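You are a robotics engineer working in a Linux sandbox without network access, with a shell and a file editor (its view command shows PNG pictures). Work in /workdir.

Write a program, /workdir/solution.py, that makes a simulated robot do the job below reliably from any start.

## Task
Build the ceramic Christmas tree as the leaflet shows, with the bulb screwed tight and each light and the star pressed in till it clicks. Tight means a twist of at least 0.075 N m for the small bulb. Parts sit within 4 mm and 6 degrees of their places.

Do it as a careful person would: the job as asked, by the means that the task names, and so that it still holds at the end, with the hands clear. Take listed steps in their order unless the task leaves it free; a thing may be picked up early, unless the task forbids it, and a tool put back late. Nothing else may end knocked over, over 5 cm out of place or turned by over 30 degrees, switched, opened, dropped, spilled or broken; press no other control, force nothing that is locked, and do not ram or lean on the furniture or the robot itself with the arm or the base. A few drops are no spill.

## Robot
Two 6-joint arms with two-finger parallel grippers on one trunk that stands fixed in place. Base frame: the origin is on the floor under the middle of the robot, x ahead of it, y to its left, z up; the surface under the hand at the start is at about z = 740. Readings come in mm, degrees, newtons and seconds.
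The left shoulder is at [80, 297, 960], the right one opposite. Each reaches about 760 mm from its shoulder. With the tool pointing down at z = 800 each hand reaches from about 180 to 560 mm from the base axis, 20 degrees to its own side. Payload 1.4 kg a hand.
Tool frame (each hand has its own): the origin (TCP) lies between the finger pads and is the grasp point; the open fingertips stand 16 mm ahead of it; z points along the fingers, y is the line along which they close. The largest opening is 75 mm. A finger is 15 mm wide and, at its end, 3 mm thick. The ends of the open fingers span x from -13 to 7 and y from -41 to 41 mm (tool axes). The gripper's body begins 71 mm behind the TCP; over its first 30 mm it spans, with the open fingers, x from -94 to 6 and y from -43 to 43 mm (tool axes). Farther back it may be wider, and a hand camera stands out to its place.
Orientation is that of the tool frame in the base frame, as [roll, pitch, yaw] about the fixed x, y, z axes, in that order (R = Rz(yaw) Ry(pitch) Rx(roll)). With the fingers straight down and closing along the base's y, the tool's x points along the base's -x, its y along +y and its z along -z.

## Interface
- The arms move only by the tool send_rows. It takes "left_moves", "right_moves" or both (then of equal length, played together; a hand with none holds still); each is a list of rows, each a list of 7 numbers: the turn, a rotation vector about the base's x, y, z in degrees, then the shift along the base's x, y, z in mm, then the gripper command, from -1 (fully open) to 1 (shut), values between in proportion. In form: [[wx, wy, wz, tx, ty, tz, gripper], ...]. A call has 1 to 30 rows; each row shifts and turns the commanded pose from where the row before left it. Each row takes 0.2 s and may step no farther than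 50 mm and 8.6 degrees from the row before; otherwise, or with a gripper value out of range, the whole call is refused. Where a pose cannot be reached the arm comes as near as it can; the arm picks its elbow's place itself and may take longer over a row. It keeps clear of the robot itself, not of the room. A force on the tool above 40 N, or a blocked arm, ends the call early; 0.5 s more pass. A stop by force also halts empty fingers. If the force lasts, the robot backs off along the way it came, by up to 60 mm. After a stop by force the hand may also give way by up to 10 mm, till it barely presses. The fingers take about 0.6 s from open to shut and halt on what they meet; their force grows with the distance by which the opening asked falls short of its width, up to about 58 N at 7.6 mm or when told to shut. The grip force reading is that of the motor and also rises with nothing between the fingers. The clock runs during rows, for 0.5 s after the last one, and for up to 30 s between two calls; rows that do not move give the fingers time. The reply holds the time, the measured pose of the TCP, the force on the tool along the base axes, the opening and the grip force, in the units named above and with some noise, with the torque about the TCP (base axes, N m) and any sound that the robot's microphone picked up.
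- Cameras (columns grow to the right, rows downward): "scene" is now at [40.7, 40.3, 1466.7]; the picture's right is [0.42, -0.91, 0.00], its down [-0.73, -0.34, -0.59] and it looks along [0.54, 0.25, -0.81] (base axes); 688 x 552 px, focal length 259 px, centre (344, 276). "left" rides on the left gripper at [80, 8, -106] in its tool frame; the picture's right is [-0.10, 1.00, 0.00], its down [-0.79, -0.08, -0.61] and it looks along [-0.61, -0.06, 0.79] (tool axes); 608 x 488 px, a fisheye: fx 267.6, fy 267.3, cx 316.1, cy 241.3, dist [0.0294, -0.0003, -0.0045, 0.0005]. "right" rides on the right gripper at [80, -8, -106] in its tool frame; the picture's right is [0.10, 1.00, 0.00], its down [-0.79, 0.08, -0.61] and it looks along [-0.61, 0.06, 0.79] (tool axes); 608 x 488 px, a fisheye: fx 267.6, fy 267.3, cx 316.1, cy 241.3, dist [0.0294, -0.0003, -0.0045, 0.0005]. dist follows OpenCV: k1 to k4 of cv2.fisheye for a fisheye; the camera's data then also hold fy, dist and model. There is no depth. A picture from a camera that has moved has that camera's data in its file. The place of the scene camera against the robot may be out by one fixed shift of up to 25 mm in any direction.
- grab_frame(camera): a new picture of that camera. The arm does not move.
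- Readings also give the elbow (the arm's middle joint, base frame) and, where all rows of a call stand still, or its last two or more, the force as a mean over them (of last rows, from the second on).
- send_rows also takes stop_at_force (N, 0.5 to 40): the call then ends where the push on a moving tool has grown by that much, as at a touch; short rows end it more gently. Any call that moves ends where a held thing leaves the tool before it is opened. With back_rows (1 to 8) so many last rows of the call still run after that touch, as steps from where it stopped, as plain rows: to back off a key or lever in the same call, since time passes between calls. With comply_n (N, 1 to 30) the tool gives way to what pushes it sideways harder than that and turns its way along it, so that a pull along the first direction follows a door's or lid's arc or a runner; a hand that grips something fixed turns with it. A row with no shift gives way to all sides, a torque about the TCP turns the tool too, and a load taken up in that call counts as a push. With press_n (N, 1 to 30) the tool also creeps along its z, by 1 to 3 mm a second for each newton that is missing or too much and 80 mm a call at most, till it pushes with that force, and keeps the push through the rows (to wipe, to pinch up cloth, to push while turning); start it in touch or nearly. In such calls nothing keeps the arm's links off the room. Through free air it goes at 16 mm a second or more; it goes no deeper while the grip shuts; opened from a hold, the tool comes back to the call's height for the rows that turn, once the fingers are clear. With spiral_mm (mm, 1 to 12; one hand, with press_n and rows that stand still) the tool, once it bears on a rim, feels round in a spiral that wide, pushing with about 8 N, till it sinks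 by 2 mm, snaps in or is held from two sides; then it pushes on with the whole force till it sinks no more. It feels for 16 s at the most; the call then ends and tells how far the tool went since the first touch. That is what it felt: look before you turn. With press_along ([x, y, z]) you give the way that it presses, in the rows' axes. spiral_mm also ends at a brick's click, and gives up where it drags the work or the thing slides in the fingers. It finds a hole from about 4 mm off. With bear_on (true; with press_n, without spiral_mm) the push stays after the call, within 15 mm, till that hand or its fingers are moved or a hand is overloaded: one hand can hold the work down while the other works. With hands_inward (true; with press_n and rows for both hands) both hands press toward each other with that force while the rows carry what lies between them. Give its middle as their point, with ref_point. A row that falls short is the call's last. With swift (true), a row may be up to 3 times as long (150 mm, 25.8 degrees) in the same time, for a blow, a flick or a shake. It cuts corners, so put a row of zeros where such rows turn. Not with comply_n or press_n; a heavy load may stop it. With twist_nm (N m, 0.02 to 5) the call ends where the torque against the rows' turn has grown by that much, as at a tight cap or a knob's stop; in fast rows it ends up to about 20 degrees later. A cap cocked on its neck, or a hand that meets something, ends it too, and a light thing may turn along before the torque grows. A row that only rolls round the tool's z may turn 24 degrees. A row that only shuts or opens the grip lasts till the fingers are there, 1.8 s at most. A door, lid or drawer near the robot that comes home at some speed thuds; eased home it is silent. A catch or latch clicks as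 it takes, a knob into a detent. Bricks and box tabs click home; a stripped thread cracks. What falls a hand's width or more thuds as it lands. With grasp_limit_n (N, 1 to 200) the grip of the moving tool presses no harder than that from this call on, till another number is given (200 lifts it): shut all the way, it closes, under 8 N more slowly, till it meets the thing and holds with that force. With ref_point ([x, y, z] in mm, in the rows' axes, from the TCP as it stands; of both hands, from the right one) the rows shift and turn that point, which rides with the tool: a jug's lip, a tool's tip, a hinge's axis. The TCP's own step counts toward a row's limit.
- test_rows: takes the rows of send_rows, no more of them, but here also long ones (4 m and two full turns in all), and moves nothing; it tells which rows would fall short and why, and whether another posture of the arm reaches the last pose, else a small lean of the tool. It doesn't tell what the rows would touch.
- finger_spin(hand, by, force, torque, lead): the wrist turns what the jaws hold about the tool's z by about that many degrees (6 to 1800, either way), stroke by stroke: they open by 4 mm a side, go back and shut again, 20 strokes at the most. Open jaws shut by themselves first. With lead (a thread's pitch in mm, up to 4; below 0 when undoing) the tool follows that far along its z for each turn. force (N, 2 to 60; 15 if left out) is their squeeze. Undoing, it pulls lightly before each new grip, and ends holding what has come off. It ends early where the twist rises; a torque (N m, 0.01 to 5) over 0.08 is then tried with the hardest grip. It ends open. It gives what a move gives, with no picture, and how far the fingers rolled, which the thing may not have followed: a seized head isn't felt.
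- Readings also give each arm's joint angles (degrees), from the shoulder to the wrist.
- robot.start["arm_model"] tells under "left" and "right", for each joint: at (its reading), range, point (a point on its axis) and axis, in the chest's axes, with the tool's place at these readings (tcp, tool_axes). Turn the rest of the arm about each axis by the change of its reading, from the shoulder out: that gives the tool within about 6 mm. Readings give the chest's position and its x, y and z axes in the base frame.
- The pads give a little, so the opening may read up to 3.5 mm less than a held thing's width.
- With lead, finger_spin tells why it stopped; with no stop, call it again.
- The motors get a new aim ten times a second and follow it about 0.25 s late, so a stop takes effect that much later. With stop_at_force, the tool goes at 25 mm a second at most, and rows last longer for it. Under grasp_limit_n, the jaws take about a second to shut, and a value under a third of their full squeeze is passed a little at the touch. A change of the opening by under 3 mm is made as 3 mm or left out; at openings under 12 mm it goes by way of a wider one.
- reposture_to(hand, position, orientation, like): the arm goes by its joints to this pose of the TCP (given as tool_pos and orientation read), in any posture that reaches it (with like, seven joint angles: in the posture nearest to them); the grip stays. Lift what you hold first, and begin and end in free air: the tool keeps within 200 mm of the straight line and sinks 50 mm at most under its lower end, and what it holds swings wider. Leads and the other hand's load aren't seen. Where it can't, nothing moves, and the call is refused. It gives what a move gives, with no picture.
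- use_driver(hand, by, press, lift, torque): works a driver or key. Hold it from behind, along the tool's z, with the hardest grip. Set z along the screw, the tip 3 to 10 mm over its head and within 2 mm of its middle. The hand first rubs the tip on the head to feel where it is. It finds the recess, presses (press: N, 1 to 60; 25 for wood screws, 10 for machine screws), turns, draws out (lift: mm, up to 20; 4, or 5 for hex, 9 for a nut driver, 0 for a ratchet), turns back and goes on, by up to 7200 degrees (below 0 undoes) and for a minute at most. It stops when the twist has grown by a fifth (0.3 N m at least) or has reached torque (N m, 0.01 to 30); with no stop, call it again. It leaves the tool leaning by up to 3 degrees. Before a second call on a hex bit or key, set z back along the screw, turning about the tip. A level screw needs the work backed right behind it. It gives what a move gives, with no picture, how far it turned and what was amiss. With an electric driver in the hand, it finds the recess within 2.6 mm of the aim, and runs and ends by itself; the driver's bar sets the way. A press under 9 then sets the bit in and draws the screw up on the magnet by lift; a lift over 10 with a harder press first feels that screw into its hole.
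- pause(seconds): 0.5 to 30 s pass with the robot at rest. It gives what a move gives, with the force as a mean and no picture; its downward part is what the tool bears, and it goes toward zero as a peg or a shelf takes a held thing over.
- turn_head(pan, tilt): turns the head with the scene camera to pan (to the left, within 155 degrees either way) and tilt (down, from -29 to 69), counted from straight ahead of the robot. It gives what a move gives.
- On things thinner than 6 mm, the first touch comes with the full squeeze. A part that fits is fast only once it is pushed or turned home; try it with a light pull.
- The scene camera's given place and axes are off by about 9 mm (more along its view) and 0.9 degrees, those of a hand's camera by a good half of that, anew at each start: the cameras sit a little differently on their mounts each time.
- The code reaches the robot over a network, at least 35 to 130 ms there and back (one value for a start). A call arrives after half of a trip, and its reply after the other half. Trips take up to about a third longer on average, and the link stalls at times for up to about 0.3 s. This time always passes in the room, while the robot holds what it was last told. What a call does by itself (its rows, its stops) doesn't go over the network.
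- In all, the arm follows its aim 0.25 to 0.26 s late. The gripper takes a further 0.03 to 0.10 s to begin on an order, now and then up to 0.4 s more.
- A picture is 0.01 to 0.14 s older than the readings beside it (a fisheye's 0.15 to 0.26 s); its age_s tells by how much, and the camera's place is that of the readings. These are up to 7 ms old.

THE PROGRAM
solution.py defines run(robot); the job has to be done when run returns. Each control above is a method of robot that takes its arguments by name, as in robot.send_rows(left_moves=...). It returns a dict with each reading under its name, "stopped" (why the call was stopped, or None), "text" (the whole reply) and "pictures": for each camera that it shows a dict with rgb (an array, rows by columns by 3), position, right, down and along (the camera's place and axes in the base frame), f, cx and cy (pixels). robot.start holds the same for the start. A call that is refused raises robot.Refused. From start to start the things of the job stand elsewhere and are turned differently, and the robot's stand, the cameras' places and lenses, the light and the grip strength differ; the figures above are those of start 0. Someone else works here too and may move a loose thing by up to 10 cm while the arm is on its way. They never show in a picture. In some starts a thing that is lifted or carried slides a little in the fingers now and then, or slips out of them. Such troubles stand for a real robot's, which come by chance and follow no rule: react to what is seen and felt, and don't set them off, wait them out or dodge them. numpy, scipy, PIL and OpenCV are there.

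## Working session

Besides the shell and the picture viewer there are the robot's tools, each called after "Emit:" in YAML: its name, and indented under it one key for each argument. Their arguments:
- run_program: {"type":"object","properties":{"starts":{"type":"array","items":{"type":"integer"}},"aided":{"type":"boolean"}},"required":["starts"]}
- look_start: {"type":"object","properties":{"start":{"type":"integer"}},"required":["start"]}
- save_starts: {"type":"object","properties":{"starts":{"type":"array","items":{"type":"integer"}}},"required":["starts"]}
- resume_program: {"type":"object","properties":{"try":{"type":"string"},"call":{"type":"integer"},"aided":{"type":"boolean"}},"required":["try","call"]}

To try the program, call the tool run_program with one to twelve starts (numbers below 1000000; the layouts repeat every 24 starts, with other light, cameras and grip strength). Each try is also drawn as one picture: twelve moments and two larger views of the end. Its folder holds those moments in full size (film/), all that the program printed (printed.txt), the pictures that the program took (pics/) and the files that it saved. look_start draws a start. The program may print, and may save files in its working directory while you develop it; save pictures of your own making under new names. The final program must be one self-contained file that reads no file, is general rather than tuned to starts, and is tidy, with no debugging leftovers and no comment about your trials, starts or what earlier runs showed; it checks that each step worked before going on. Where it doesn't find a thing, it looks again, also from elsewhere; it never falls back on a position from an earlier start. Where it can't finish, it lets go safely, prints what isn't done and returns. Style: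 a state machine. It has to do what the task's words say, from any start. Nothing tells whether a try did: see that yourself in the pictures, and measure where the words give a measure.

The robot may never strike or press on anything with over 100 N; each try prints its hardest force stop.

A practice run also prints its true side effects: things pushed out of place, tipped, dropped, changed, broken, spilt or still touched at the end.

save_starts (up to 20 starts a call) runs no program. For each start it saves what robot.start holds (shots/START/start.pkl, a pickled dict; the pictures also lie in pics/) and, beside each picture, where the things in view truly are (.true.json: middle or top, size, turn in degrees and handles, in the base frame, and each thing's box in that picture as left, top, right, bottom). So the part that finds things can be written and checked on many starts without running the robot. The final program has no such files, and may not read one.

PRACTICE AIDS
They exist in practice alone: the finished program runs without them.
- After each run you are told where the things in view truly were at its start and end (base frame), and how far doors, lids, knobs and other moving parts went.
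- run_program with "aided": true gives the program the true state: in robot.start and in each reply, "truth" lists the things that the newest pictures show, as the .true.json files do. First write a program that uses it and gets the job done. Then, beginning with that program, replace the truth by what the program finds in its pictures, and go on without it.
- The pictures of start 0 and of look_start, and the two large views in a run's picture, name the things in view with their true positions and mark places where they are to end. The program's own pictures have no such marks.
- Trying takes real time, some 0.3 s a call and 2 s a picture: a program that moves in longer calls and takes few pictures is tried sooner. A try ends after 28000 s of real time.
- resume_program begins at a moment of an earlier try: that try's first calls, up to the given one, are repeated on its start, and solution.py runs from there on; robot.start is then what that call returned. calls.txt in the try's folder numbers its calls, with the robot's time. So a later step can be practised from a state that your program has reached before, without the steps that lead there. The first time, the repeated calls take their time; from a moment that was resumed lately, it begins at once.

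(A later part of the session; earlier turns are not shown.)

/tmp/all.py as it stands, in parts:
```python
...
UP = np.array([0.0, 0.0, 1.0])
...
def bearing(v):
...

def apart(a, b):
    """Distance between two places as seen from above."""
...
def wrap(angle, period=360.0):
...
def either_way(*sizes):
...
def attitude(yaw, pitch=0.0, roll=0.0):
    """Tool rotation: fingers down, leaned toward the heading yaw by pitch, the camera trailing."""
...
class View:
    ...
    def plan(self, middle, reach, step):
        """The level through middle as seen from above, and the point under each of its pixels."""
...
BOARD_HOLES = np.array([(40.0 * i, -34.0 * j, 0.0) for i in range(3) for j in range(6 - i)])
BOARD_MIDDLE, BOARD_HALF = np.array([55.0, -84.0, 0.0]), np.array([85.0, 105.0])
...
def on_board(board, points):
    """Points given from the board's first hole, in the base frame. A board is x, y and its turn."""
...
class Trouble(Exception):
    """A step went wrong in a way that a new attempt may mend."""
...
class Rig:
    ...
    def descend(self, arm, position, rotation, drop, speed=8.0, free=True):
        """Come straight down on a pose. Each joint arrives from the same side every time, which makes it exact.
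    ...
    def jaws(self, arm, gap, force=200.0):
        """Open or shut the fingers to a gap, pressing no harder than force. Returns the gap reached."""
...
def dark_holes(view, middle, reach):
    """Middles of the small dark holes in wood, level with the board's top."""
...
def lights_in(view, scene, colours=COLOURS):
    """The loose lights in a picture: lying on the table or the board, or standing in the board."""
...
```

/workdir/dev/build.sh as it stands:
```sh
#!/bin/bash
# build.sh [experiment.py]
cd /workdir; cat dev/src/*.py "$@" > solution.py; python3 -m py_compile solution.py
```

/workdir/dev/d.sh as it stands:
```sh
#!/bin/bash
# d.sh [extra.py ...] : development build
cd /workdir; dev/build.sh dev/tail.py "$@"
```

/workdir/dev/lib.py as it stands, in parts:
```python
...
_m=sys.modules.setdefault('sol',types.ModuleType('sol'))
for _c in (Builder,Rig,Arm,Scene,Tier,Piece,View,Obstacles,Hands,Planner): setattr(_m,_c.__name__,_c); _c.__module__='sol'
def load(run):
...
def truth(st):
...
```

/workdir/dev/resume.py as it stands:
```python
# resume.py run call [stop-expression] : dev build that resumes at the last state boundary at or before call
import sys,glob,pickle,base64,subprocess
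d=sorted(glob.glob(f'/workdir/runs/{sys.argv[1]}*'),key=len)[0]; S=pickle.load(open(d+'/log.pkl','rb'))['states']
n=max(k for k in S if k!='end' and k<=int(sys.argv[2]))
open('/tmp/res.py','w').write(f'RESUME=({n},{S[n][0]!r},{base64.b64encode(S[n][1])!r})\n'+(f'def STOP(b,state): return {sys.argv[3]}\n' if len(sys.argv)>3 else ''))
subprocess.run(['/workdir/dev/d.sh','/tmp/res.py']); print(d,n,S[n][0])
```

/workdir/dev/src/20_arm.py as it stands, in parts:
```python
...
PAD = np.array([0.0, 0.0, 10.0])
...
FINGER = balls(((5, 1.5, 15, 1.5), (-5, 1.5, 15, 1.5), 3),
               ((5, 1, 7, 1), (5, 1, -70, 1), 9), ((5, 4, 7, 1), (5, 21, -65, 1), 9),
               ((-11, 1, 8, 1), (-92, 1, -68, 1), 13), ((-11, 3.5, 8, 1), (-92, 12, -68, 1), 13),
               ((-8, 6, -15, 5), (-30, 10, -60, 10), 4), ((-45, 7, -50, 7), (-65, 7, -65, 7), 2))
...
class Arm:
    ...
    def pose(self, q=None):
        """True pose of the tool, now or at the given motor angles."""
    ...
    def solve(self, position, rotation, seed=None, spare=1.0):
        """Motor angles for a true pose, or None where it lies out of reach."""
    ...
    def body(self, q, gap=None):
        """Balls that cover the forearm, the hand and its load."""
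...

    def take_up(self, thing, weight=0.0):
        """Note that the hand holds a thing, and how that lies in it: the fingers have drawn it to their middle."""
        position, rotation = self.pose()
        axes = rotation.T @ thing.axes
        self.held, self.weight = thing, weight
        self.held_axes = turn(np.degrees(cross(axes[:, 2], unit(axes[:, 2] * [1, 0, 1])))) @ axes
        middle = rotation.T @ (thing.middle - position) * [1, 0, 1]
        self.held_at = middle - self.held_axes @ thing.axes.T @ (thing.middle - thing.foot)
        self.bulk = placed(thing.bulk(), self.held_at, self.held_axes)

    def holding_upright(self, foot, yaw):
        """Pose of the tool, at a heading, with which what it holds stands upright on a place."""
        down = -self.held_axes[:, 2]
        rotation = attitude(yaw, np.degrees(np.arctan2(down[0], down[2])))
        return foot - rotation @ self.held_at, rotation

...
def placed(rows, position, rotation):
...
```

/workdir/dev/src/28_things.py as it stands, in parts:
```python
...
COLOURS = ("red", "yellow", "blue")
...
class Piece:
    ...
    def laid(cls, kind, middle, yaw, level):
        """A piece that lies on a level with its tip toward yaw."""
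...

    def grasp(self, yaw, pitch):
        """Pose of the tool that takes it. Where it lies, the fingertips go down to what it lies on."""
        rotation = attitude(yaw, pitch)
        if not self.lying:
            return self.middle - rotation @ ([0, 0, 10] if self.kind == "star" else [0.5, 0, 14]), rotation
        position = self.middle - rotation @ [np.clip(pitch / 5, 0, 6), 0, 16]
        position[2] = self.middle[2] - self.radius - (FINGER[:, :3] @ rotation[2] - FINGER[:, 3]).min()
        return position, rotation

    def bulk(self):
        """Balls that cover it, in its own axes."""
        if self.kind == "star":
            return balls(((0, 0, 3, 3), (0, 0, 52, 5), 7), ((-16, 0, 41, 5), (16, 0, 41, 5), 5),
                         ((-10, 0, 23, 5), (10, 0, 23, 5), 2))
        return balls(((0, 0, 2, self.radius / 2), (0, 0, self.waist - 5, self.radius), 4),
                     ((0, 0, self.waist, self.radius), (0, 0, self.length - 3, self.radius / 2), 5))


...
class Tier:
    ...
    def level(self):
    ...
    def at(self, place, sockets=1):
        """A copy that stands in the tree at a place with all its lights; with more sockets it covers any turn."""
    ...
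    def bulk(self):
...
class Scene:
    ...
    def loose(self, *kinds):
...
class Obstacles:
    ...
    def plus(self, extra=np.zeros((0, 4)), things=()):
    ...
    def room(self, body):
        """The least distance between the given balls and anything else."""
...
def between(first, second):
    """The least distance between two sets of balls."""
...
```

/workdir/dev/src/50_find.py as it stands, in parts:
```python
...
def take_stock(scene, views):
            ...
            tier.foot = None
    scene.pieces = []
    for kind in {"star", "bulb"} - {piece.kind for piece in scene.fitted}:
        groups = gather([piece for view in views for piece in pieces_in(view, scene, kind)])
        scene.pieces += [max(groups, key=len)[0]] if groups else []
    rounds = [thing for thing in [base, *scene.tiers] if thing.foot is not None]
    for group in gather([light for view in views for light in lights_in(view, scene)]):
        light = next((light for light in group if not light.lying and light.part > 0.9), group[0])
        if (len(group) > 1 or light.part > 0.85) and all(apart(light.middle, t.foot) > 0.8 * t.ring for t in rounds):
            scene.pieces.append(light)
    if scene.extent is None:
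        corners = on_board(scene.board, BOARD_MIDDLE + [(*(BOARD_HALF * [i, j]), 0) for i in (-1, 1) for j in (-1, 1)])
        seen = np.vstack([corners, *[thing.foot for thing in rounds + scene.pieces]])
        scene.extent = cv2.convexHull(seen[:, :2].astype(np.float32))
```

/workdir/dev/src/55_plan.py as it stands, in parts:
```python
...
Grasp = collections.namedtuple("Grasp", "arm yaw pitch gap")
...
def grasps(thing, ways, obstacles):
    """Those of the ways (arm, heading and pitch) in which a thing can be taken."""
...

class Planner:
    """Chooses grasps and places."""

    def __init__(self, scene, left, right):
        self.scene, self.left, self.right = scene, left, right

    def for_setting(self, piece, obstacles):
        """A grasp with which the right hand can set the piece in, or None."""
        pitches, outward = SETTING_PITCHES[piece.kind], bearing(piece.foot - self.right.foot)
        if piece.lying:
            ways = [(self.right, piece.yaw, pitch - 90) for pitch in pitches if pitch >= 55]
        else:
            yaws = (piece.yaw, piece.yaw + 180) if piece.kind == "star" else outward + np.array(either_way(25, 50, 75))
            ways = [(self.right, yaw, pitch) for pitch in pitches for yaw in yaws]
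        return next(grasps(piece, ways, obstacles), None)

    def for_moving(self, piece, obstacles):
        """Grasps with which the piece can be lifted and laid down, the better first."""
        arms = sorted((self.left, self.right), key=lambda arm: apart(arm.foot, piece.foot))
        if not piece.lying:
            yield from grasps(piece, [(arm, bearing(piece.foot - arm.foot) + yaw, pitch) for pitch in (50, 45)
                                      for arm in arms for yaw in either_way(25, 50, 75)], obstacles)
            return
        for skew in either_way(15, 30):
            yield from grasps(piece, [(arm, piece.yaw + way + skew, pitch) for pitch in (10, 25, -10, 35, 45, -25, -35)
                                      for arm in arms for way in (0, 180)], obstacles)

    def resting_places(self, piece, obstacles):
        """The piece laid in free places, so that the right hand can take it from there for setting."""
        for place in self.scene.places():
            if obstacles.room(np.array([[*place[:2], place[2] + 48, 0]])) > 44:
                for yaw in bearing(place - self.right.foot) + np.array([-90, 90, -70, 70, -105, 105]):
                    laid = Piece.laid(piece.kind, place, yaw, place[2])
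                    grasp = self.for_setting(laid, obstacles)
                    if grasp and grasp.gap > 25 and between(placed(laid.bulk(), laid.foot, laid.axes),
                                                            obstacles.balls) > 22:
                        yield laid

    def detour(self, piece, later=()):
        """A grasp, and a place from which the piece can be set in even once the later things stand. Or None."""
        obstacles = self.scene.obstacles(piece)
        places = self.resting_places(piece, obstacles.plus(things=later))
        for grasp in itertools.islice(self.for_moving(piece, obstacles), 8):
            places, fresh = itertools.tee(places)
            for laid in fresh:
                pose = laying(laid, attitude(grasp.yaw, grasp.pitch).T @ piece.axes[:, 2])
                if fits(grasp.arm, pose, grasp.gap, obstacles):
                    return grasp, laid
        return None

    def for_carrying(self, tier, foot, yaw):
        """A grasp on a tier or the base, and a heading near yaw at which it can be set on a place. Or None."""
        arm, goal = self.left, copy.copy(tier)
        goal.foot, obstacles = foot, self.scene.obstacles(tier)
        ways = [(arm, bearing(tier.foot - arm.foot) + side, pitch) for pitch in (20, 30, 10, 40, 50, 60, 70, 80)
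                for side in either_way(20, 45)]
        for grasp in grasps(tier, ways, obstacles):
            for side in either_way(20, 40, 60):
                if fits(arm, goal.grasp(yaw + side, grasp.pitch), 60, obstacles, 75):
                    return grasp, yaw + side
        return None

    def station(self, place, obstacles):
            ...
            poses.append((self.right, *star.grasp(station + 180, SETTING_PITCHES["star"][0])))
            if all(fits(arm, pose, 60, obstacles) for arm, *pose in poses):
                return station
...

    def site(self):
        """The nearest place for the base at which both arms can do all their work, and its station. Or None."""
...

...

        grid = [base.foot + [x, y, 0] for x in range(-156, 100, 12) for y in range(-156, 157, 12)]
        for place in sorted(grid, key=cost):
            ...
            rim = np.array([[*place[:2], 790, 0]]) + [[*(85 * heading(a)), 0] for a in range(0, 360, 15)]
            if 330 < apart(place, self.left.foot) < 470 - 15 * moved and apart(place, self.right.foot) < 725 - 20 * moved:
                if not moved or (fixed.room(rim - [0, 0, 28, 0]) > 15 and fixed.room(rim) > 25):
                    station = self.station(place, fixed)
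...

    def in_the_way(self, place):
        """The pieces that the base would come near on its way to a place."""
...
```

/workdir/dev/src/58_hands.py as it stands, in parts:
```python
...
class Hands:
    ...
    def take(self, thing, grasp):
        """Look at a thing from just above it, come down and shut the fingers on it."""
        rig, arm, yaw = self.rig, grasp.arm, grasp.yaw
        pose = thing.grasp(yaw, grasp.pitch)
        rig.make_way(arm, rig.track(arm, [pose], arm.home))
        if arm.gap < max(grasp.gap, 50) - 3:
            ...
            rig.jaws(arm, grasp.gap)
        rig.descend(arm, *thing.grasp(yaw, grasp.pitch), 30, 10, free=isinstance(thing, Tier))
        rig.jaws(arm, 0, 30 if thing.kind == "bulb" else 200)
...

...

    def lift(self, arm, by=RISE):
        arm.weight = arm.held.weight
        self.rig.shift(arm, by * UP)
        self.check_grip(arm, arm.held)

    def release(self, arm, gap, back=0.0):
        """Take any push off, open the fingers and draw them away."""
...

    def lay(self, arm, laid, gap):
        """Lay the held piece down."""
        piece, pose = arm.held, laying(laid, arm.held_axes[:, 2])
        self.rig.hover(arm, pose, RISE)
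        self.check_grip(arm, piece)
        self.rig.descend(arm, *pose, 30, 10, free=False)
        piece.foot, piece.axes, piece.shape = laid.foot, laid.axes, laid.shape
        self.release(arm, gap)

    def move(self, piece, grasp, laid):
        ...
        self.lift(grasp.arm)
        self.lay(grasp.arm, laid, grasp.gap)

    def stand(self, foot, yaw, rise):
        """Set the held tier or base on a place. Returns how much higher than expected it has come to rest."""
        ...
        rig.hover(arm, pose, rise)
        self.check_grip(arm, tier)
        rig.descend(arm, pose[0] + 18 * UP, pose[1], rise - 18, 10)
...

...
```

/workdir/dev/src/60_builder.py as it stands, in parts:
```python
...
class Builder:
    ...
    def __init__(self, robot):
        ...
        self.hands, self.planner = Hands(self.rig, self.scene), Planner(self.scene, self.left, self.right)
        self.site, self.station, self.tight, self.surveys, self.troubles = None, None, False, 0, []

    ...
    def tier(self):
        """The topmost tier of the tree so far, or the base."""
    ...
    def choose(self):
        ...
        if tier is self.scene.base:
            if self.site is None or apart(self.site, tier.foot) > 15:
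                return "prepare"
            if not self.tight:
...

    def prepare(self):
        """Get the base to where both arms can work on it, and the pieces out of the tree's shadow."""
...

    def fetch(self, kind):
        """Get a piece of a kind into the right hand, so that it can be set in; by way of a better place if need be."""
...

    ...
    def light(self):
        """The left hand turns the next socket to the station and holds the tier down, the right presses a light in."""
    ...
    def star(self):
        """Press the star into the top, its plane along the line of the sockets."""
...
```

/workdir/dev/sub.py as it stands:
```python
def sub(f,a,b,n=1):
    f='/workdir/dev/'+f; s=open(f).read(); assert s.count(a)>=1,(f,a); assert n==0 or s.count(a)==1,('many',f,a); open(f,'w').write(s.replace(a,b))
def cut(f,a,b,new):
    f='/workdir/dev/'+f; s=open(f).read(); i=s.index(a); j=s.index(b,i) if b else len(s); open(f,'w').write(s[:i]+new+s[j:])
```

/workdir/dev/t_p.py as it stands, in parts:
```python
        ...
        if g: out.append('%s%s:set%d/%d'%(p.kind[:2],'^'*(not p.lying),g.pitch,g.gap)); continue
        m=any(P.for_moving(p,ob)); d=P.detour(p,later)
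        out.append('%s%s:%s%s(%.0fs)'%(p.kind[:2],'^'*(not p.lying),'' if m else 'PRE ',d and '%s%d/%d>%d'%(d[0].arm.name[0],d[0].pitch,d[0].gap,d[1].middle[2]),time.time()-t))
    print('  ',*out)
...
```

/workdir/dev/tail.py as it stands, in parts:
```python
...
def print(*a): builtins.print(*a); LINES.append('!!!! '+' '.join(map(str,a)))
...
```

```bash
cd /workdir/dev; python3 - <<'E'
from sub import *
f='src/20_arm.py'
cut(f,'    def take_up(','    def holding_upright(','''    def take_up(self, thing, hold):
        """Note that the hand holds a thing, and how that lies in it: the fingers have drawn it to their middle."""
        position, rotation = self.pose()
        self.held, self.hold, self.held_axes = thing, hold, rotation.T @ thing.axes
        self.held_at = rotation.T @ (thing.foot - position) - [0, rotation[:, 1] @ (thing.middle - position), 0]
        self.bulk = placed(thing.bulk(), self.held_at, self.held_axes)

''')
f='src/28_things.py'
cut(f,'    def grasp(self, yaw, pitch):\n        """Pose','    def bulk(self):\n        """Balls that cover it, in','''    def grasp(self, yaw, pitch, slide=0.0):
        """Pose of the tool that takes it, slide mm toward its tip. Where it lies, the fingers go down to its level."""
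        rotation, middle = attitude(yaw, pitch), self.middle + slide * self.axes[:, 2]
        if not self.lying:
            return middle - rotation @ ([0, 0, 10] if self.kind == "star" else [0.5, 0, 14]), rotation
        position = middle - rotation @ [np.clip(pitch / 5, 0, 6), 0, 16]
        position[2] = self.middle[2] - self.radius - (FINGER[:, :3] @ rotation[2] - FINGER[:, 3]).min()
        return position, rotation

''')
sub(f,'''    def grasp(self, yaw, pitch):
        rotation = attitude(yaw, pitch)
        return self.middle - rotation @ PAD, rotation''','''    def grasp(self, yaw, pitch, slide=0.0):
        rotation = attitude(yaw, pitch)
        return self.middle + slide * UP - rotation @ PAD, rotation''')
f='src/50_find.py'
sub(f,'''        if (len(group) > 1 or light.part > 0.85) and all(apart(light.middle, t.foot) > 0.8 * t.ring for t in rounds):
''','''        free = all(apart(light.middle, tier.foot) > 0.8 * tier.ring for tier in rounds) and all(
            min(apart(light.foot, star.foot), apart(light.middle, star.foot)) > 20 for star in scene.loose("star"))
        if free and (len(group) > 1 or light.part > 0.85):
''')
f='src/55_plan.py'
cut(f,'Grasp = ','class Planner','''Grasp = collections.namedtuple("Grasp", "arm yaw pitch gap slide", defaults=[0.0])
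# Pitches of the right hand as it sets a piece in upright. The higher tiers leave less room beside the left hand.
SETTING_PITCHES = {"bulb": (55, 65), "red": (55, 65, 50), "yellow": (55, 65, 50), "blue": (65,), "star": (55,)}
HOLDING_PITCH = 25
RISE = 45.0


def fits(arm, pose, gap, obstacles, rise=RISE, spare=3.0):
    """Whether an arm can come straight down on a pose, with room to spare."""
    position, rotation = pose
    if np.linalg.norm(position - rotation @ [44, 0, 240] - arm.foot) > 600:
        return False
    hand = arm.hand(position + 4 * UP, rotation, gap)
    hand[2 * len(FINGER):, 3] += 2 * spare
    if obstacles.room(hand) < spare:
        return False
    low = arm.solve(position, rotation, spare=4)
    high = None if low is None else arm.solve(position + rise * UP, rotation, low, spare=4)
    return high is not None and min(obstacles.room(arm.body(high, gap)), obstacles.room(arm.body(low)[-6:])) > 8


def workable(thing, grasps, obstacles, spare=3.0):
    return (grasp for grasp in grasps
            if fits(grasp.arm, thing.grasp(grasp.yaw, grasp.pitch, grasp.slide), grasp.gap, obstacles, spare=spare))


def holding(thing, grasp):
    """A grasp with its heading counted from that of the piece as it would lie: the fingers pull it square."""
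    if isinstance(thing, Piece) and not thing.lying:
        return grasp._replace(yaw=0, pitch=grasp.pitch - 90)
    return grasp._replace(yaw=90 * round((grasp.yaw - thing.yaw) / 90))


def laying(laid, hold):
    """Pose of the tool that lays a piece down."""
    position, rotation = laid.grasp(laid.yaw + hold.yaw, max(hold.pitch, -35), hold.slide)
    return position + (1.0 + 0.3 * max(-35 - hold.pitch, 0)) * UP, rotation


''')
cut(f,'    def for_setting(','    def resting_places','''    def for_setting(self, piece, obstacles):
        """A grasp with which the right hand can set the piece in, or None."""
        pitches, gap = SETTING_PITCHES[piece.kind], 2 * piece.radius + 17
        if piece.lying:
            ways = [(piece.yaw, pitch - 90) for pitch in pitches if pitch >= 55]
        elif piece.kind == "star":
            ways = [(piece.yaw + way + skew, pitches[0]) for skew in either_way(15, 30) for way in (0, 180)]
            gap = 40
        else:
            ways = [(bearing(piece.foot - self.right.foot) + side, pitch)
                    for pitch in pitches for side in either_way(25, 50, 75)]
        return next(workable(piece, [Grasp(self.right, *way, gap) for way in ways], obstacles), None)

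    def for_moving(self, piece, obstacles, easy=False):
        """Grasps with which the piece can be lifted and laid down, the better first."""
        arms = sorted((self.left, self.right), key=lambda arm: apart(arm.foot, piece.foot))
        width, pitches = 2 * piece.radius, (10, 25, -10, 35, 45, -25, -35)

        def lengthwise(gap, skews=(0,), slides=(0,), pitches=pitches):
            return [Grasp(arm, piece.yaw + way + skew, pitch, gap + 0.2 * abs(skew), slide) for skew in skews
                    for slide in slides for pitch in pitches for arm in arms for way in (0, 180)]

        if not piece.lying:
            yield from workable(piece, [Grasp(arm, bearing(piece.foot - arm.foot) + side, pitch, 28) for arm in arms
                                        for pitch in (50, 45) for side in either_way(25, 50, 75)], obstacles)
            return
        yield from workable(piece, lengthwise(width + 17) + lengthwise(width + 10, either_way(15)), obstacles)
        if not easy:
            endwise = lengthwise(piece.length - 2, (90,), pitches=(*pitches, 50))
            askew = lengthwise(width + 10, either_way(15, 30), either_way(7), (*pitches, 50))
            by_peg = lengthwise(13, either_way(15), (-14,)) * (piece.kind in COLOURS)
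            for spare in (3.0, 1.0):
                yield from workable(piece, endwise + askew + by_peg, obstacles, spare)

''')
sub(f,'''                    grasp = self.for_setting(laid, obstacles)
                    if grasp and grasp.gap > 25 and between(placed(laid.bulk(), laid.foot, laid.axes),
                                                            obstacles.balls) > 22:
                        yield laid''','''                    room = between(placed(laid.bulk(), laid.foot, laid.axes), obstacles.balls)
                    if room > 24 and self.for_setting(laid, obstacles):
                        yield laid''')
sub(f,'''                pose = laying(laid, attitude(grasp.yaw, grasp.pitch).T @ piece.axes[:, 2])
                if fits(grasp.arm, pose, grasp.gap, obstacles):''','''                if fits(grasp.arm, laying(laid, holding(piece, grasp)), grasp.gap, obstacles):''')
sub(f,'''        ways = [(arm, bearing(tier.foot - arm.foot) + side, pitch) for pitch in (20, 30, 10, 40, 50, 60, 70, 80)
                for side in either_way(20, 45)]
        for grasp in grasps(tier, ways, obstacles):''','''        grasps = [Grasp(arm, bearing(tier.foot - arm.foot) + side, pitch, 75)
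                  for pitch in (20, 30, 10, 40, 50, 55, 60, 65, 70, 75) for side in either_way(20, 45)]
        for grasp in workable(tier, grasps, obstacles):''')
sub(f,'fits(arm, pose, 60, obstacles) for arm, *pose in poses','fits(arm, pose, 60, obstacles, 32) for arm, *pose in poses')
sub(f,'''            if 330 < apart(place, self.left.foot) < 470 - 15 * moved and apart(place, self.right.foot) < 725 - 20 * moved:
''','''            near, far = apart(place, self.left.foot), apart(place, self.right.foot)
            if 320 + 10 * moved < near < 470 - 15 * moved and far < 660 - 15 * moved:
''')
sub(f,'for y in range(-156, 157, 12)]','for y in range(-192, 157, 12)]')
sub(f,'for x in range(-156, 100, 12)','for x in range(-192, 100, 12)')
f='src/58_hands.py'
sub(f,'pose = thing.grasp(yaw, grasp.pitch)\n','pose = thing.grasp(yaw, grasp.pitch, grasp.slide)\n')
cut(f,'        rig.descend(arm, *thing.grasp(yaw','    def lift(','''        rig.descend(arm, *thing.grasp(yaw, grasp.pitch, grasp.slide), 30, 10, free=isinstance(thing, Tier))
        hold = holding(thing, grasp._replace(yaw=yaw))
        endwise = isinstance(thing, Piece) and hold.yaw % 180 == 90
        rig.jaws(arm, 0, 15 if endwise else 30 if thing.kind == "bulb" else 200)
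        if not (2.0 < arm.gap < grasp.gap - 4 if endwise or grasp.slide else -5 < arm.gap - 2 * thing.radius < 3):
            raise Trouble(f"the {thing.name} is not well in the fingers")
        arm.take_up(thing, hold)

    @staticmethod
    def check_grip(arm):
        if arm.gap < 2.0:
            raise Trouble(f"the {arm.held.name} has left the fingers")

''')
sub(f,'self.check_grip(arm, arm.held)','self.check_grip(arm)')
sub(f,'self.check_grip(arm, piece)','self.check_grip(arm)',0)
sub(f,'self.check_grip(arm, tier)','self.check_grip(arm)')
sub(f,'def lay(self, arm, laid, gap):','def lay(self, arm, laid):')
sub(f,'laying(laid, arm.held_axes[:, 2])','laying(laid, arm.hold)')
sub(f,'self.release(arm, gap)\n','self.release(arm, max(arm.hold.gap, 24))\n')
sub(f,'self.lay(grasp.arm, laid, grasp.gap)','self.lay(grasp.arm, laid)')
f='src/60_builder.py'
sub(f,'self.site, self.station, self.tight, self.surveys, self.troubles = None, None, False, 0, []','''self.site, self.station, self.surveys, self.troubles = None, None, 0, []
        self.ready = self.tight = False''')
sub(f,'''            if self.site is None or apart(self.site, tier.foot) > 15:
                return "prepare"''','''            if not self.ready or apart(self.site, tier.foot) > 12:
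                return "plan"''')
cut(f,'    def prepare(self):','    def fetch(','''    def plan(self):
        """Settle where the tree is to stand, and from which side the pieces go in."""
        choice = self.planner.site()
        if choice is None:
            raise Trouble("there is no place for the tree that both arms reach")
        self.site, self.station, self.ready = *choice, False
        return "clear"

    def clear(self):
        """Lay aside the pieces that are in the base's way, or that the tree would make hard to get at."""
        scene, planner = self.scene, self.planner
        tree = [tier.at(self.site, 3) for tier in scene.tiers]
        for piece in scene.loose("bulb", *COLOURS):
            obstacles = scene.obstacles(piece).plus(things=tree[:("bulb", *COLOURS).index(piece.kind)])
            if piece in planner.in_the_way(self.site) or not (
                    planner.for_setting(piece, obstacles) or any(planner.for_moving(piece, obstacles, easy=True))):
                detour = planner.detour(piece, tree)
                if detour:
                    self.hands.move(piece, *detour)
        self.ready = apart(self.site, scene.base.foot) < 8
        return "choose" if self.ready else "shift"

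    def shift(self):
        """Bring the base to where both arms can work on it."""
        hands, base = self.hands, self.scene.base
        carry = self.planner.for_carrying(base, self.site, bearing(self.site - self.left.foot))
        if carry is None or self.planner.in_the_way(self.site):
            raise Trouble("the base cannot be brought nearer")
        hands.take(base, carry[0])
        hands.lift(self.left, 25)
        hands.stand(self.site, carry[1], 25)
        hands.release(self.left, 75)
        for piece in self.scene.fitted:
            piece.foot[:2] = base.foot[:2]
        return "clear"

''')
f='t_p.py'
sub(f,"any(P.for_moving(p,ob))","any(P.for_moving(p,ob,True))")
sub(f,"'%s%d/%d>%d'%(d[0].arm.name[0],d[0].pitch,d[0].gap,d[1].middle[2])","'%s%d/%d/%d/%d>%d'%(d[0].arm.name[0],wrap(d[0].yaw-p.yaw,180),d[0].pitch,d[0].gap,d[0].slide,d[1].middle[2])")
E
python3 t_p.py
```

```text
026_start0 17 base [478.13 237.47 740.  ] site [-48. -12.   0.] -125 0 1 0.8s
   st^:set55/40 bu:l0/10/39/0>769(0s) bl:r0/10/28/0>764(0s) re:r0/10/28/0>764(0s) ye:PRE l0/10/28/0>764(0s) re:l-15/35/24/0>764(0s) ye:l0/10/28/0>764(0s) ye:PRE l0/25/28/0>764(0s) ye:l0/25/28/0>764(0s) re:set-35/28 re:PRE l0/10/28/0>764(0s) bl:PRE l0/10/28/0>764(0s) ye:r0/10/28/0>764(0s) re:set-25/28 re:r0/35/28/0>764(0s) bl:l0/10/28/0>764(0s) bl:PRE l0/10/13/-14>764(0s)
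   large tier [451.53 436.73 739.36] (19, 20, 0);   middle tier [341.77 665.17 740.15] (52, 20, 0);   small tier [618.21 636.43 737.85] (31, 50, 0);
027_start2 18 base [598.48 212.64 740.  ] site [-120.  -24.    0.] -131 0 3 0.9s
   st^:set55/40 bu:r0/10/39/0>769(0s) bl:r0/10/28/0>764(0s) ye:r0/25/28/0>764(0s) re:r0/10/28/0>764(0s) ye:l0/10/28/0>764(0s) re:r-15/45/24/0>764(0s) re:set-25/28 ye:l0/10/21/0>764(0s) bl:l0/10/28/0>764(0s) re:PRE l0/10/28/0>764(0s) bl:PRE l0/10/28/0>764(0s) ye:PRE l-89/45/56/0>764(0s) bl:set-25/28 re:l0/10/28/0>764(0s) re:r0/10/28/0>764(0s) ye:PRE l0/10/28/0>764(0s) ye:PRE l-90/25/56/0>764(0s)
   large tier [573.41 466.68 737.79] (18, 20, 0);   middle tier [381.92 620.01 736.69] (45, 20, 0);   small tier [703.39 723.12 736.08] None;
027_start15 17 base [542.1  152.09 740.  ] site [-48.  24.   0.] -132 0 2 0.7s
   st^:set55/40 bu:set-25/39 bl:PRE l0/25/28/0>764(0s) re:r0/10/28/0>764(0s) ye:PRE l0/10/28/0>745(1s) bl:r0/45/28/0>764(0s) ye:set-35/28 re:r0/10/28/0>764(0s) re:l0/10/21/0>745(1s) bl:PRE l-90/35/56/0>764(0s) ye:PRE l0/10/28/0>745(1s) ye:l0/10/28/0>745(0s) re:PRE l0/10/28/0>745(1s) ye:PRE r0/45/21/-7>764(0s) re:r0/10/28/0>764(0s) bl:PRE None(0s) re:PRE None(0s)
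   large tier [473.91 374.96 736.63] (10, 20, 0);   middle tier [468.79 572.07 736.63] (34, 20, 0);   small tier [652.53 648.32 734.6 ] (30, 50, 0);
027_start22 17 base [534.   328.19 740.  ] site [-132.  -84.    0.] -122 0 5 0.8s
   st^:set55/40 bu:l0/10/39/0>769(0s) bl:r0/10/28/0>764(0s) re:l0/10/28/0>764(0s) re:r0/10/28/0>764(0s) ye^:set55/28 ye:l0/25/28/0>764(0s) ye:PRE l0/10/28/0>764(0s) bl:r0/10/28/0>764(0s) bl:r0/35/28/0>764(0s) re:PRE l0/10/28/0>764(0s) re:l0/10/28/0>764(0s) bl:l0/35/28/0>764(0s) ye:PRE l0/10/28/0>764(0s) re:PRE l0/10/28/0>764(0s) ye:l0/10/28/0>764(0s) re:PRE l-90/45/56/0>764(0s)
   large tier [595.01 530.37 740.01] (23, 30, 0);   middle tier [436.39 792.85 741.77] (53, 40, 0);   small tier [609.79 795.65 740.89] (42, 65, 0);
027_start1 17 base [460.12 255.77 740.  ] site [-12. -48.   0.] -127 0 1 0.6s
   st^:set55/40 bu:l0/10/39/0>769(0s) bl:r0/10/28/0>764(0s) re:PRE l0/10/28/0>764(0s) re:PRE l0/10/28/0>764(0s) re:l0/25/28/0>764(0s) bl:r0/35/28/0>764(0s) ye:l0/10/28/0>764(0s) ye^:set55/28 ye:l15/45/24/0>764(0s) re:r0/10/28/0>764(0s) re:l0/10/28/0>764(0s) bl:l0/10/28/0>764(0s) ye:PRE l-90/25/56/0>764(0s) bl:r0/10/28/0>764(0s) re:PRE None(1s) ye:set-25/28
   large tier [574.16 453.35 739.14] (17, 20, 0);   middle tier [371.24 667.44 740.11] (50, 20, 0);   small tier [623.44 646.9  738.01] (32, 50, 0);
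```

```bash
cd /workdir; dev/d.sh
```

```text
(no output)
```

Emit:
run_program:
  starts: [0,3,5]
  aided: true

```text
start 0: the program crashed; ended at 236 s after 111 calls; force stops 0; side effects: none; picture: runs/028_start0/film.png
truly, at the start (base frame, mm): tree base middle [464.0, 243.0, 763.0], turned -87.0 degrees; large tree tier middle [435.0, 441.0, 776.0], turned -180.0 degrees; middle tree tier middle [317.0, 671.0, 773.0], turned 151.0 degrees; small tree tier middle [595.0, 642.0, 781.0], turned -55.0 degrees; small bulb middle [274.0, -16.0, 751.0], turned -138.0 degrees; red peg light middle [292.0, -171.0, 746.0], turned -46.0 degrees; red peg light middle [588.0, -11.0, 746.0], turned -21.0 degrees; red peg light middle [282.0, 133.0, 746.0], turned -61.0 degrees; red peg light middle [391.0, 132.0, 746.0], turned -155.0 degrees; red peg light middle [507.0, -215.0, 746.0], turned 58.0 degrees; yellow peg light middle [264.0, 220.0, 746.0], turned -22.0 degrees; yellow peg light middle [577.0, 218.0, 746.0], turned -156.0 degrees; yellow peg light middle [478.0, 112.0, 746.0], turned 149.0 degrees; yellow peg light middle [368.0, -179.0, 746.0], turned 52.0 degrees; yellow peg light middle [543.0, 124.0, 746.0], turned -164.0 degrees; blue peg light middle [340.0, 228.0, 746.0], turned -150.0 degrees
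truly, at the end (base frame, mm): tree base middle [464.0, 243.0, 763.0], turned -87.0 degrees; large tree tier middle [435.0, 441.0, 776.0], turned -180.0 degrees; middle tree tier middle [317.0, 671.0, 773.0], turned 151.0 degrees; small tree tier middle [595.0, 642.0, 781.0], turned -55.0 degrees; small bulb middle [274.0, -16.0, 751.0], turned -138.0 degrees; red peg light middle [292.0, -171.0, 746.0], turned -46.0 degrees; red peg light middle [588.0, -11.0, 746.0], turned -21.0 degrees; red peg light middle [658.0, -122.0, 746.0], turned -170.0 degrees; red peg light middle [282.0, 133.0, 746.0], turned -61.0 degrees; red peg light middle [400.0, -46.0, 765.0], turned -164.0 degrees; red peg light middle [507.0, -215.0, 746.0], turned 58.0 degrees; yellow peg light middle [264.0, 220.0, 746.0], turned -22.0 degrees; yellow peg light middle [355.0, -2.0, 765.0], turned -135.0 degrees; yellow peg light middle [354.0, -91.0, 765.0], turned 35.0 degrees; yellow peg light middle [368.0, -179.0, 746.0], turned 52.0 degrees; yellow peg light middle [543.0, 124.0, 746.0], turned -164.0 degrees
 111  "solution.py", line 1668, in step
    following = getattr(self, state)()
  File "solution.py", line 1776, in shift
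    hands.take(base, carry[0])
    ~~~~~~~~~~^^^^^^^^^^^^^^^^
  File "solution.py", line 1990, in take
    def take(s,t,g): say(' take',t.name,t.middle,g.arm.name,round(g.yaw),g.pitch,g.gap); return _take(s,t,g)
                                                                                                ~~~~~^^^^^^^
  File "solution.py", line 1516, in take
    rig.jaws(arm, max(grasp.gap, 50))
    ~~~~~~~~^^^^^^^^^^^^^^^^^^^^^^^^^
  File "solution.py", line 1969, in g
    r=f(*a,**k); say('  '+name,fmt(r,*a,**k)); return r
  File "solution.py", line 788, in jaws
    self.play(arm, [], 4, grasp_limit_n=force)
    ~~~~~~~~~^^^^^^^^^^^^^^^^^^^^^^^^^^^^^^^^^
  File "solution.py", line 698, in play
    stopped = self.call("send_rows", **{arm.name + "_moves": rows[first:first + 30]}, **options)["stopped"]
              ~~~~~~~~~^^^^^^^^^^^^^^^^^^^^^^^^^^^^^^^^^^^^^^^^^^^^^^^^^^^^^^^^^^^^^^^^^^^^^^^^^
  File "solution.py", line 680, in call
    except self.robot.Refused as refusal:
           ^^^^^^^^^^^^^^^^^^
AttributeError: 'NoneType' object has no attribute 'Refused'

Traceback (most recent call last):
  File "solution.py", line 1963, in run
    STATES['end']=(state,freeze(b)); say('end',state,'real',round(time.time()-t0),loud=True)
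                         ~~~~~~^^^
  File "solution.py", line 1943, in freeze
    r=b.rig.robot; b.rig.robot=None; s=pickle.dumps(b); b.rig.robot=r; return s
                                       ~~~~~~~~~~~~^^^
_pickle.PicklingError: Can't pickle <class '<run_path>.Grasp'>: import of module '<run_path>' failed

start 3: the program ran to its end; ended at 174 s after 75 calls; force stops 0; side effects: none; picture: runs/028_start3/film.png
truly, at the start (base frame, mm): tree base middle [482.0, 148.0, 763.0], turned -90.0 degrees; large tree tier middle [556.0, 368.0, 776.0], turned -36.0 degrees; middle tree tier middle [456.0, 617.0, 773.0], turned 48.0 degrees; small tree tier middle [670.0, 590.0, 781.0], turned -5.0 degrees; small bulb middle [293.0, -102.0, 751.0], turned 130.0 degrees; red peg light middle [324.0, -165.0, 746.0], turned 97.0 degrees; red peg light middle [592.0, 162.0, 746.0], turned -100.0 degrees; red peg light middle [352.0, 141.0, 746.0], turned -6.0 degrees; red peg light middle [563.0, 12.0, 746.0], turned 156.0 degrees; red peg light middle [559.0, -198.0, 746.0], turned 75.0 degrees; red peg light middle [631.0, -110.0, 746.0], turned 64.0 degrees; yellow peg light middle [408.0, -285.0, 746.0], turned -52.0 degrees; yellow peg light middle [656.0, 70.0, 746.0], turned -40.0 degrees; yellow peg light middle [610.0, -293.0, 746.0], turned -124.0 degrees; yellow peg light middle [678.0, -37.0, 746.0], turned 36.0 degrees; yellow peg light middle [290.0, -12.0, 746.0], turned -51.0 degrees
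truly, at the end (base frame, mm): tree base middle [482.0, 148.0, 763.0], turned -90.0 degrees; large tree tier middle [556.0, 368.0, 776.0], turned -36.0 degrees; middle tree tier middle [456.0, 617.0, 773.0], turned 48.0 degrees; small bulb middle [293.0, -102.0, 751.0], turned 130.0 degrees; red peg light middle [324.0, -165.0, 746.0], turned 97.0 degrees; red peg light middle [592.0, 162.0, 746.0], turned -100.0 degrees; red peg light middle [352.0, 141.0, 746.0], turned -6.0 degrees; red peg light middle [563.0, 12.0, 746.0], turned 156.0 degrees; red peg light middle [559.0, -198.0, 746.0], turned 75.0 degrees; red peg light middle [631.0, -110.0, 746.0], turned 64.0 degrees; yellow peg light middle [408.0, -285.0, 746.0], turned -52.0 degrees; yellow peg light middle [656.0, 70.0, 746.0], turned -40.0 degrees; yellow peg light middle [610.0, -293.0, 746.0], turned -124.0 degrees; yellow peg light middle [678.0, -37.0, 746.0], turned 36.0 degrees; yellow peg light middle [290.0, -12.0, 746.0], turned -51.0 degrees; blue peg light middle [337.0, 76.0, 746.0], turned -83.0 degrees
clear: the red light lies elsewhere
clear: the blue light lies elsewhere
clear: the red light is not where it was
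  75 Traceback (most recent call last):
  File "solution.py", line 1960, in run
    state=b.step(state) if hasattr(b,'step') else getattr(b,state)()
          ~~~~~~^^^^^^^
  File "solution.py", line 1668, in step
    following = getattr(self, state)()
  File "solution.py", line 1909, in recover
    raise RuntimeError("recover")
RuntimeError: recover

  75 end recover real 264

start 5: the program crashed; ended at 226 s after 102 calls; force stops 0; side effects: none; picture: runs/028_start5/film.png
truly, at the start (base frame, mm): tree base middle [450.0, 200.0, 763.0], turned -90.0 degrees; large tree tier middle [449.0, 424.0, 776.0], turned -45.0 degrees; middle tree tier middle [353.0, 595.0, 773.0], turned -42.0 degrees; small tree tier middle [667.0, 548.0, 781.0], turned -130.0 degrees; small bulb middle [292.0, -142.0, 751.0], turned 154.0 degrees; red peg light middle [307.0, 187.0, 746.0], turned 140.0 degrees; red peg light middle [251.0, -145.0, 746.0], turned 81.0 degrees; red peg light middle [411.0, 88.0, 746.0], turned -63.0 degrees; red peg light middle [542.0, -142.0, 746.0], turned 157.0 degrees; red peg light middle [323.0, 124.0, 746.0], turned 134.0 degrees; red peg light middle [245.0, 58.0, 746.0], turned -175.0 degrees; yellow peg light middle [473.0, -250.0, 746.0], turned -46.0 degrees; yellow peg light middle [589.0, 129.0, 746.0], turned 8.0 degrees; yellow peg light middle [593.0, -15.0, 746.0], turned -163.0 degrees; yellow peg light middle [255.0, 113.0, 746.0], turned 16.0 degrees; yellow peg light middle [269.0, -47.0, 746.0], turned -10.0 degrees
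truly, at the end (base frame, mm): tree base middle [450.0, 200.0, 763.0], turned -90.0 degrees; large tree tier middle [449.0, 424.0, 776.0], turned -45.0 degrees; middle tree tier middle [353.0, 595.0, 773.0], turned -42.0 degrees; small tree tier middle [667.0, 548.0, 781.0], turned -130.0 degrees; small bulb middle [354.0, -138.0, 770.0], turned -176.0 degrees; red peg light middle [307.0, 187.0, 746.0], turned 140.0 degrees; red peg light middle [251.0, -145.0, 746.0], turned 81.0 degrees; red peg light middle [400.0, -95.0, 765.0], turned 17.0 degrees; red peg light middle [542.0, -142.0, 746.0], turned 157.0 degrees; red peg light middle [323.0, 124.0, 746.0], turned 134.0 degrees; red peg light middle [245.0, 58.0, 746.0], turned -175.0 degrees; yellow peg light middle [473.0, -250.0, 746.0], turned -46.0 degrees; yellow peg light middle [589.0, 129.0, 746.0], turned 8.0 degrees; yellow peg light middle [255.0, 113.0, 746.0], turned 16.0 degrees; yellow peg light middle [269.0, -47.0, 746.0], turned -10.0 degrees; blue peg light middle [352.0, -51.0, 765.0], turned -139.0 degrees
 102 , in take
    rig.make_way(arm, rig.track(arm, [pose], arm.home))
    ~~~~~~~~~~~~^^^^^^^^^^^^^^^^^^^^^^^^^^^^^^^^^^^^^^^
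  File "solution.py", line 849, in make_way
    self.park(other)
    ~~~~~~~~~^^^^^^^
  File "solution.py", line 835, in park
    self.go(arm, self.rest(arm), insist=False)
    ~~~~~~~^^^^^^^^^^^^^^^^^^^^^^^^^^^^^^^^^^^
  File "solution.py", line 863, in go
    self.follow(arm, path, 30.0 if arm.weight else 45.0, 3, ease=1.6)
    ~~~~~~~~~~~^^^^^^^^^^^^^^^^^^^^^^^^^^^^^^^^^^^^^^^^^^^^^^^^^^^^^^
  File "solution.py", line 729, in follow
    self.lead(arm, angles, sides, speed, still, ease)
    ~~~~~~~~~^^^^^^^^^^^^^^^^^^^^^^^^^^^^^^^^^^^^^^^^
  File "solution.py", line 725, in lead
    self.play(arm, aims[1:], still)
    ~~~~~~~~~^^^^^^^^^^^^^^^^^^^^^^
  File "solution.py", line 698, in play
    stopped = self.call("send_rows", **{arm.name + "_moves": rows[first:first + 30]}, **options)["stopped"]
              ~~~~~~~~~^^^^^^^^^^^^^^^^^^^^^^^^^^^^^^^^^^^^^^^^^^^^^^^^^^^^^^^^^^^^^^^^^^^^^^^^^
  File "solution.py", line 680, in call
    except self.robot.Refused as refusal:
           ^^^^^^^^^^^^^^^^^^
AttributeError: 'NoneType' object has no attribute 'Refused'

Traceback (most recent call last):
  File "solution.py", line 1963, in run
    STATES['end']=(state,freeze(b)); say('end',state,'real',round(time.time()-t0),loud=True)
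                         ~~~~~~^^^
  File "solution.py", line 1943, in freeze
    r=b.rig.robot; b.rig.robot=None; s=pickle.dumps(b); b.rig.robot=r; return s
                                       ~~~~~~~~~~~~^^^
_pickle.PicklingError: Can't pickle <class '<run_path>.Grasp'>: import of module '<run_path>' failed
```

```bash
cd /workdir/dev; sed -i 's/Obstacles,Hands,Planner)/Obstacles,Hands,Planner,Grasp)/' tail.py lib.py; cut -c1-220 ../runs/028_start3/log.txt | tail -22; ls ../runs/028_start3/pics | tail -4; python3 mont.py /tmp/m.png 3 0.8 1 $(ls ../runs/028_start3/pics/*.png | tail -3)
```

```text
  71 == clear t None real 250
  71  take blue light [381.3  98.3 745.9] left 63 10 28.7
  73   again blue light True [371.2  82.7 745.9] d [-10.1 -15.6   0. ] yaw 61.6 -1.1 [([337.0, 76.0, 746.0], -83.0, 90, [740.0, 752.0])]
!!!! clear: the blue light lies elsewhere
  73 == choose t None real 256
  73 == plan t None real 256
  73 == clear t None real 257
  73  take red light [ 644.2 -116.7  745.9] right 62 45 21.7
  75   again red light False [ 644.2 -116.7  745.9] d [0. 0. 0.] yaw 61.7 0.0 [([631.0, -110.0, 746.0], 64.0, 90, [740.0, 752.0])]
!!!! clear: the red light is not where it was
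  75 == recover t None real 264
  75 Traceback (most recent call last):
  File "solution.py", line 1960, in run
    state=b.step(state) if hasattr(b,'step') else getattr(b,state)()
          ~~~~~~^^^^^^^
  File "solution.py", line 1668, in step
    following = getattr(self, state)()
  File "solution.py", line 1909, in recover
    raise RuntimeError("recover")
RuntimeError: recover

  75 end recover real 264
093_left.json
093_left.png
096_right.json
096_right.png
```

View /tmp/m.png

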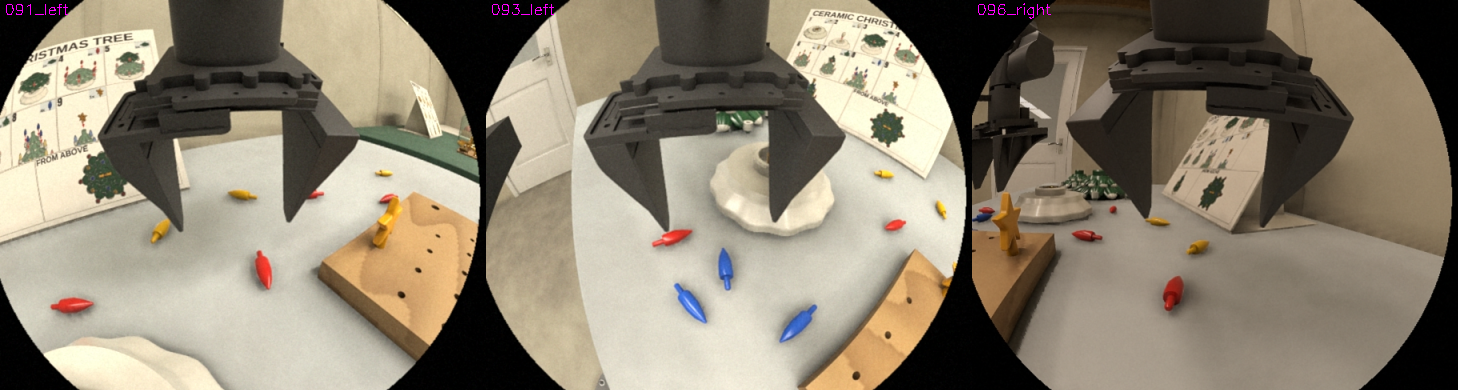

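```bash
cd /workdir/dev; grep -n "again\|take" ../runs/028_start3/log.txt | cut -c1-200 | head -3; cat > t.py <<'E'
from lib import *
b,V,S=load('028_start3'); sc=b.scene
for a in b.rig.arms: print(a.name,a.calibration)
print([ (e['cal'].round(1)) for e in V.entries if e['arm']=='left'][-4:-2])
T=truth(3)
for i in range(len(V)):
    v=V[i]; L=lights_in(v,sc); E=[]
    for l in L:
        c=l.foot+20*l.axes[:,2]; t=min([t for t in T if l.kind in t['name']] or [None],key=lambda t:apart(t['centre'],c) if t else 0)
        if t and apart(t['centre'],c)<40: E.append(c-t['centre'])
    h=dark_holes(v,on_board(sc.board,BOARD_MIDDLE),135); d=cdist(h,on_board(sc.board,BOARD_HOLES))
    print(i,v.arm.name[0],v.bent.round(),len(h),np.median(d.min(1)).round(1) if len(h) else '',len(E),np.mean(E,0)[:2].round(1) if E else '',np.std(E,0)[:2].round(1) if E else '')
E
python3 t.py
```

```text
7:  69  take red light [576.4  14.5 745.9] left 335 25 28.7
8:  71   again red light True [557.6   3.3 745.9] d [-18.9 -11.2   0. ] yaw 154.2 -0.5 [([563.0, 12.0, 746.0], 156.0, 90, [740.0, 752.0])]
13:  71  take blue light [381.3  98.3 745.9] left 63 10 28.7
left [ 1.12 -0.6   0.91 -1.67  0.26 -2.35  2.66  0.83 -9.43 -0.16 -0.64 -0.   -3.81 -0.86  0.83  0.14 -0.54]
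right [-1.62 -1.06  1.37  2.6  -1.67  0.69 -1.63 -1.59  0.33 -0.55 -0.48  0.42  3.64  1.03 -3.63 -0.28 -0.33]
[array([ 0.7, -1.4,  0.9, -1.3,  0.1, -2.9,  2. ,  1.3, -9.1, -0. , -0.5,  0.2, -4.3, -3.8, -1.3,  0.4, -0.1]), array([ 0.7, -1.4,  0.9, -1.3,  0.1, -2.9,  2. ,  1.3, -9.1, -0. , -0.5,  0.2, -4.3, -3.8, -1.3,  0.4, -0.1])]
0 l [39. 24. 76. 59. 90.  1.] 16 0.6 9 [-8.4 -8.7] [3.1 3.4]
1 l [ 27.  29.  95.  35.  48. -85.] 17 0.6 6 [-10.3  -8. ] [2.7 3.9]
2 l [ 36.  48.  56.  65.  58. -88.] 17 1.0 5 [-11.9  -4.9] [2.3 2.2]
3 l [ 38.  20. 106.  17.  71. -20.] 16 2.6 8 [ -7.3 -10.3] [3.2 3.2]
4 l [40. 47. 59. 50. 76.  3.] 16 0.4 8 [-10.5  -8.6] [2.6 2.4]
5 l [ 50.  69.  17.  82.  82. -60.] 16 0.5 6 [-11.4  -6.1] [2.9 2.8]
6 l [ 53.  19. 111.   9. 105.  37.] 16 0.8 7 [-7.  -8.8] [3.6 3.9]
7 l [ 54.  33.  77.  46. 107.  56.] 16 4.1 10 [-13.5  -1.9] [9.3 3.7]
8 l [ 61.  55.  46.  60. 110. -13.] 16 0.9 8 [-9.9 -9.5] [3.2 3. ]
9 l [ 67.  57.  45.  69. 134.  71.] 16 1.0 6 [-9.4 -8.1] [3.3 3.5]
10 r [38. 24. 76. 60. 90.  1.] 15 0.3 9 [-7.9 -8. ] [3.2 2.6]
11 r [  1.  29.  94.  53.  46. -77.] 16 2.0 8 [-8.3 -9.4] [3.9 4.5]
12 r [ 14.  20. 106.  33.  84.  59.] 16 0.5 9 [-9.5 -9.1] [3.3 3. ]
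13 r [ 15.  52.  47.  81.  65. -54.] 15 0.6 8 [-8.  -6.7] [2.8 4.2]
14 r [ 19.  -4. 139.   5.  75. -37.] 16 1.0 8 [-9.9 -6. ] [10.3  3.8]
15 r [ 28.  44.  51.  80. 101.  52.] 16 1.0 8 [-7.5 -8.7] [2.8 2.2]
16 r [ 40.  -0. 130.  15. 113.  25.] 16 1.0 9 [-4.8 -6.9] [4.1 2.6]
17 r [ 40.  26.  92.  48. 102. -47.] 16 0.6 7 [-8.2 -7. ] [4.3 4.1]
18 r [ 50.  42.  70.  71. 132.  69.] 16 1.3 8 [-11.7  -8.6] [2.4 2.3]
19 r [ 52.  13. 116.  36. 134.  94.] 16 1.1 6 [-10.   -8.4] [4.6 4.8]
20 r [ 13.  -1. 110.  59.  92.   1.] 15 2.3 6 [-10.6  -6.6] [2.8 1.9]
21 r [49. 26. 76. 65. 91.  0.] 16 0.9 9 [-6.8 -9. ] [4.7 4.1]
22 r [31. 61. 24. 69. 92. -0.] 1 15.6 7 [14.3  2.5] [6.7 8. ]
23 r [ 8. 33. 72. 48. 92. -0.] 8 2.4 6 [-6.  -7.2] [3.4 1.2]
24 l [ 13.   3. 109.  60.  89.   4.] 15 1.5 3 [-4.8 -5.9] [1.6 3.2]
25 l [-31.  13.  98.  61.  90.   5.] 0  0  
26 l [-54.  30.  78.  54.  90.   4.] 0  0  
27 l [-35.  55.  44.  48.  90.   4.] 0  0  
28 l [-18.  45.  55.  57.  90.   4.] 0  2 [ -2.3 -13. ] [0.9 0.8]
29 l [ 7. 37. 68. 52. 90.  4.] 6 1.8 5 [ -3.9 -10.9] [2.  1.8]
30 l [28. 80. 19. 59. 91.  6.] 8 2.1 7 [ -6.3 -13.2] [3.9 4.9]
31 l [ 29.  34. 101.  46.  99.  95.] 3 1.2 4 [-5.4 -9.4] [1.9 2.6]
32 r [ 13.  68.  47.  30.  59. -41.] 1 4.9 6 [ -4.6 -10.8] [2.  2.4]
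```

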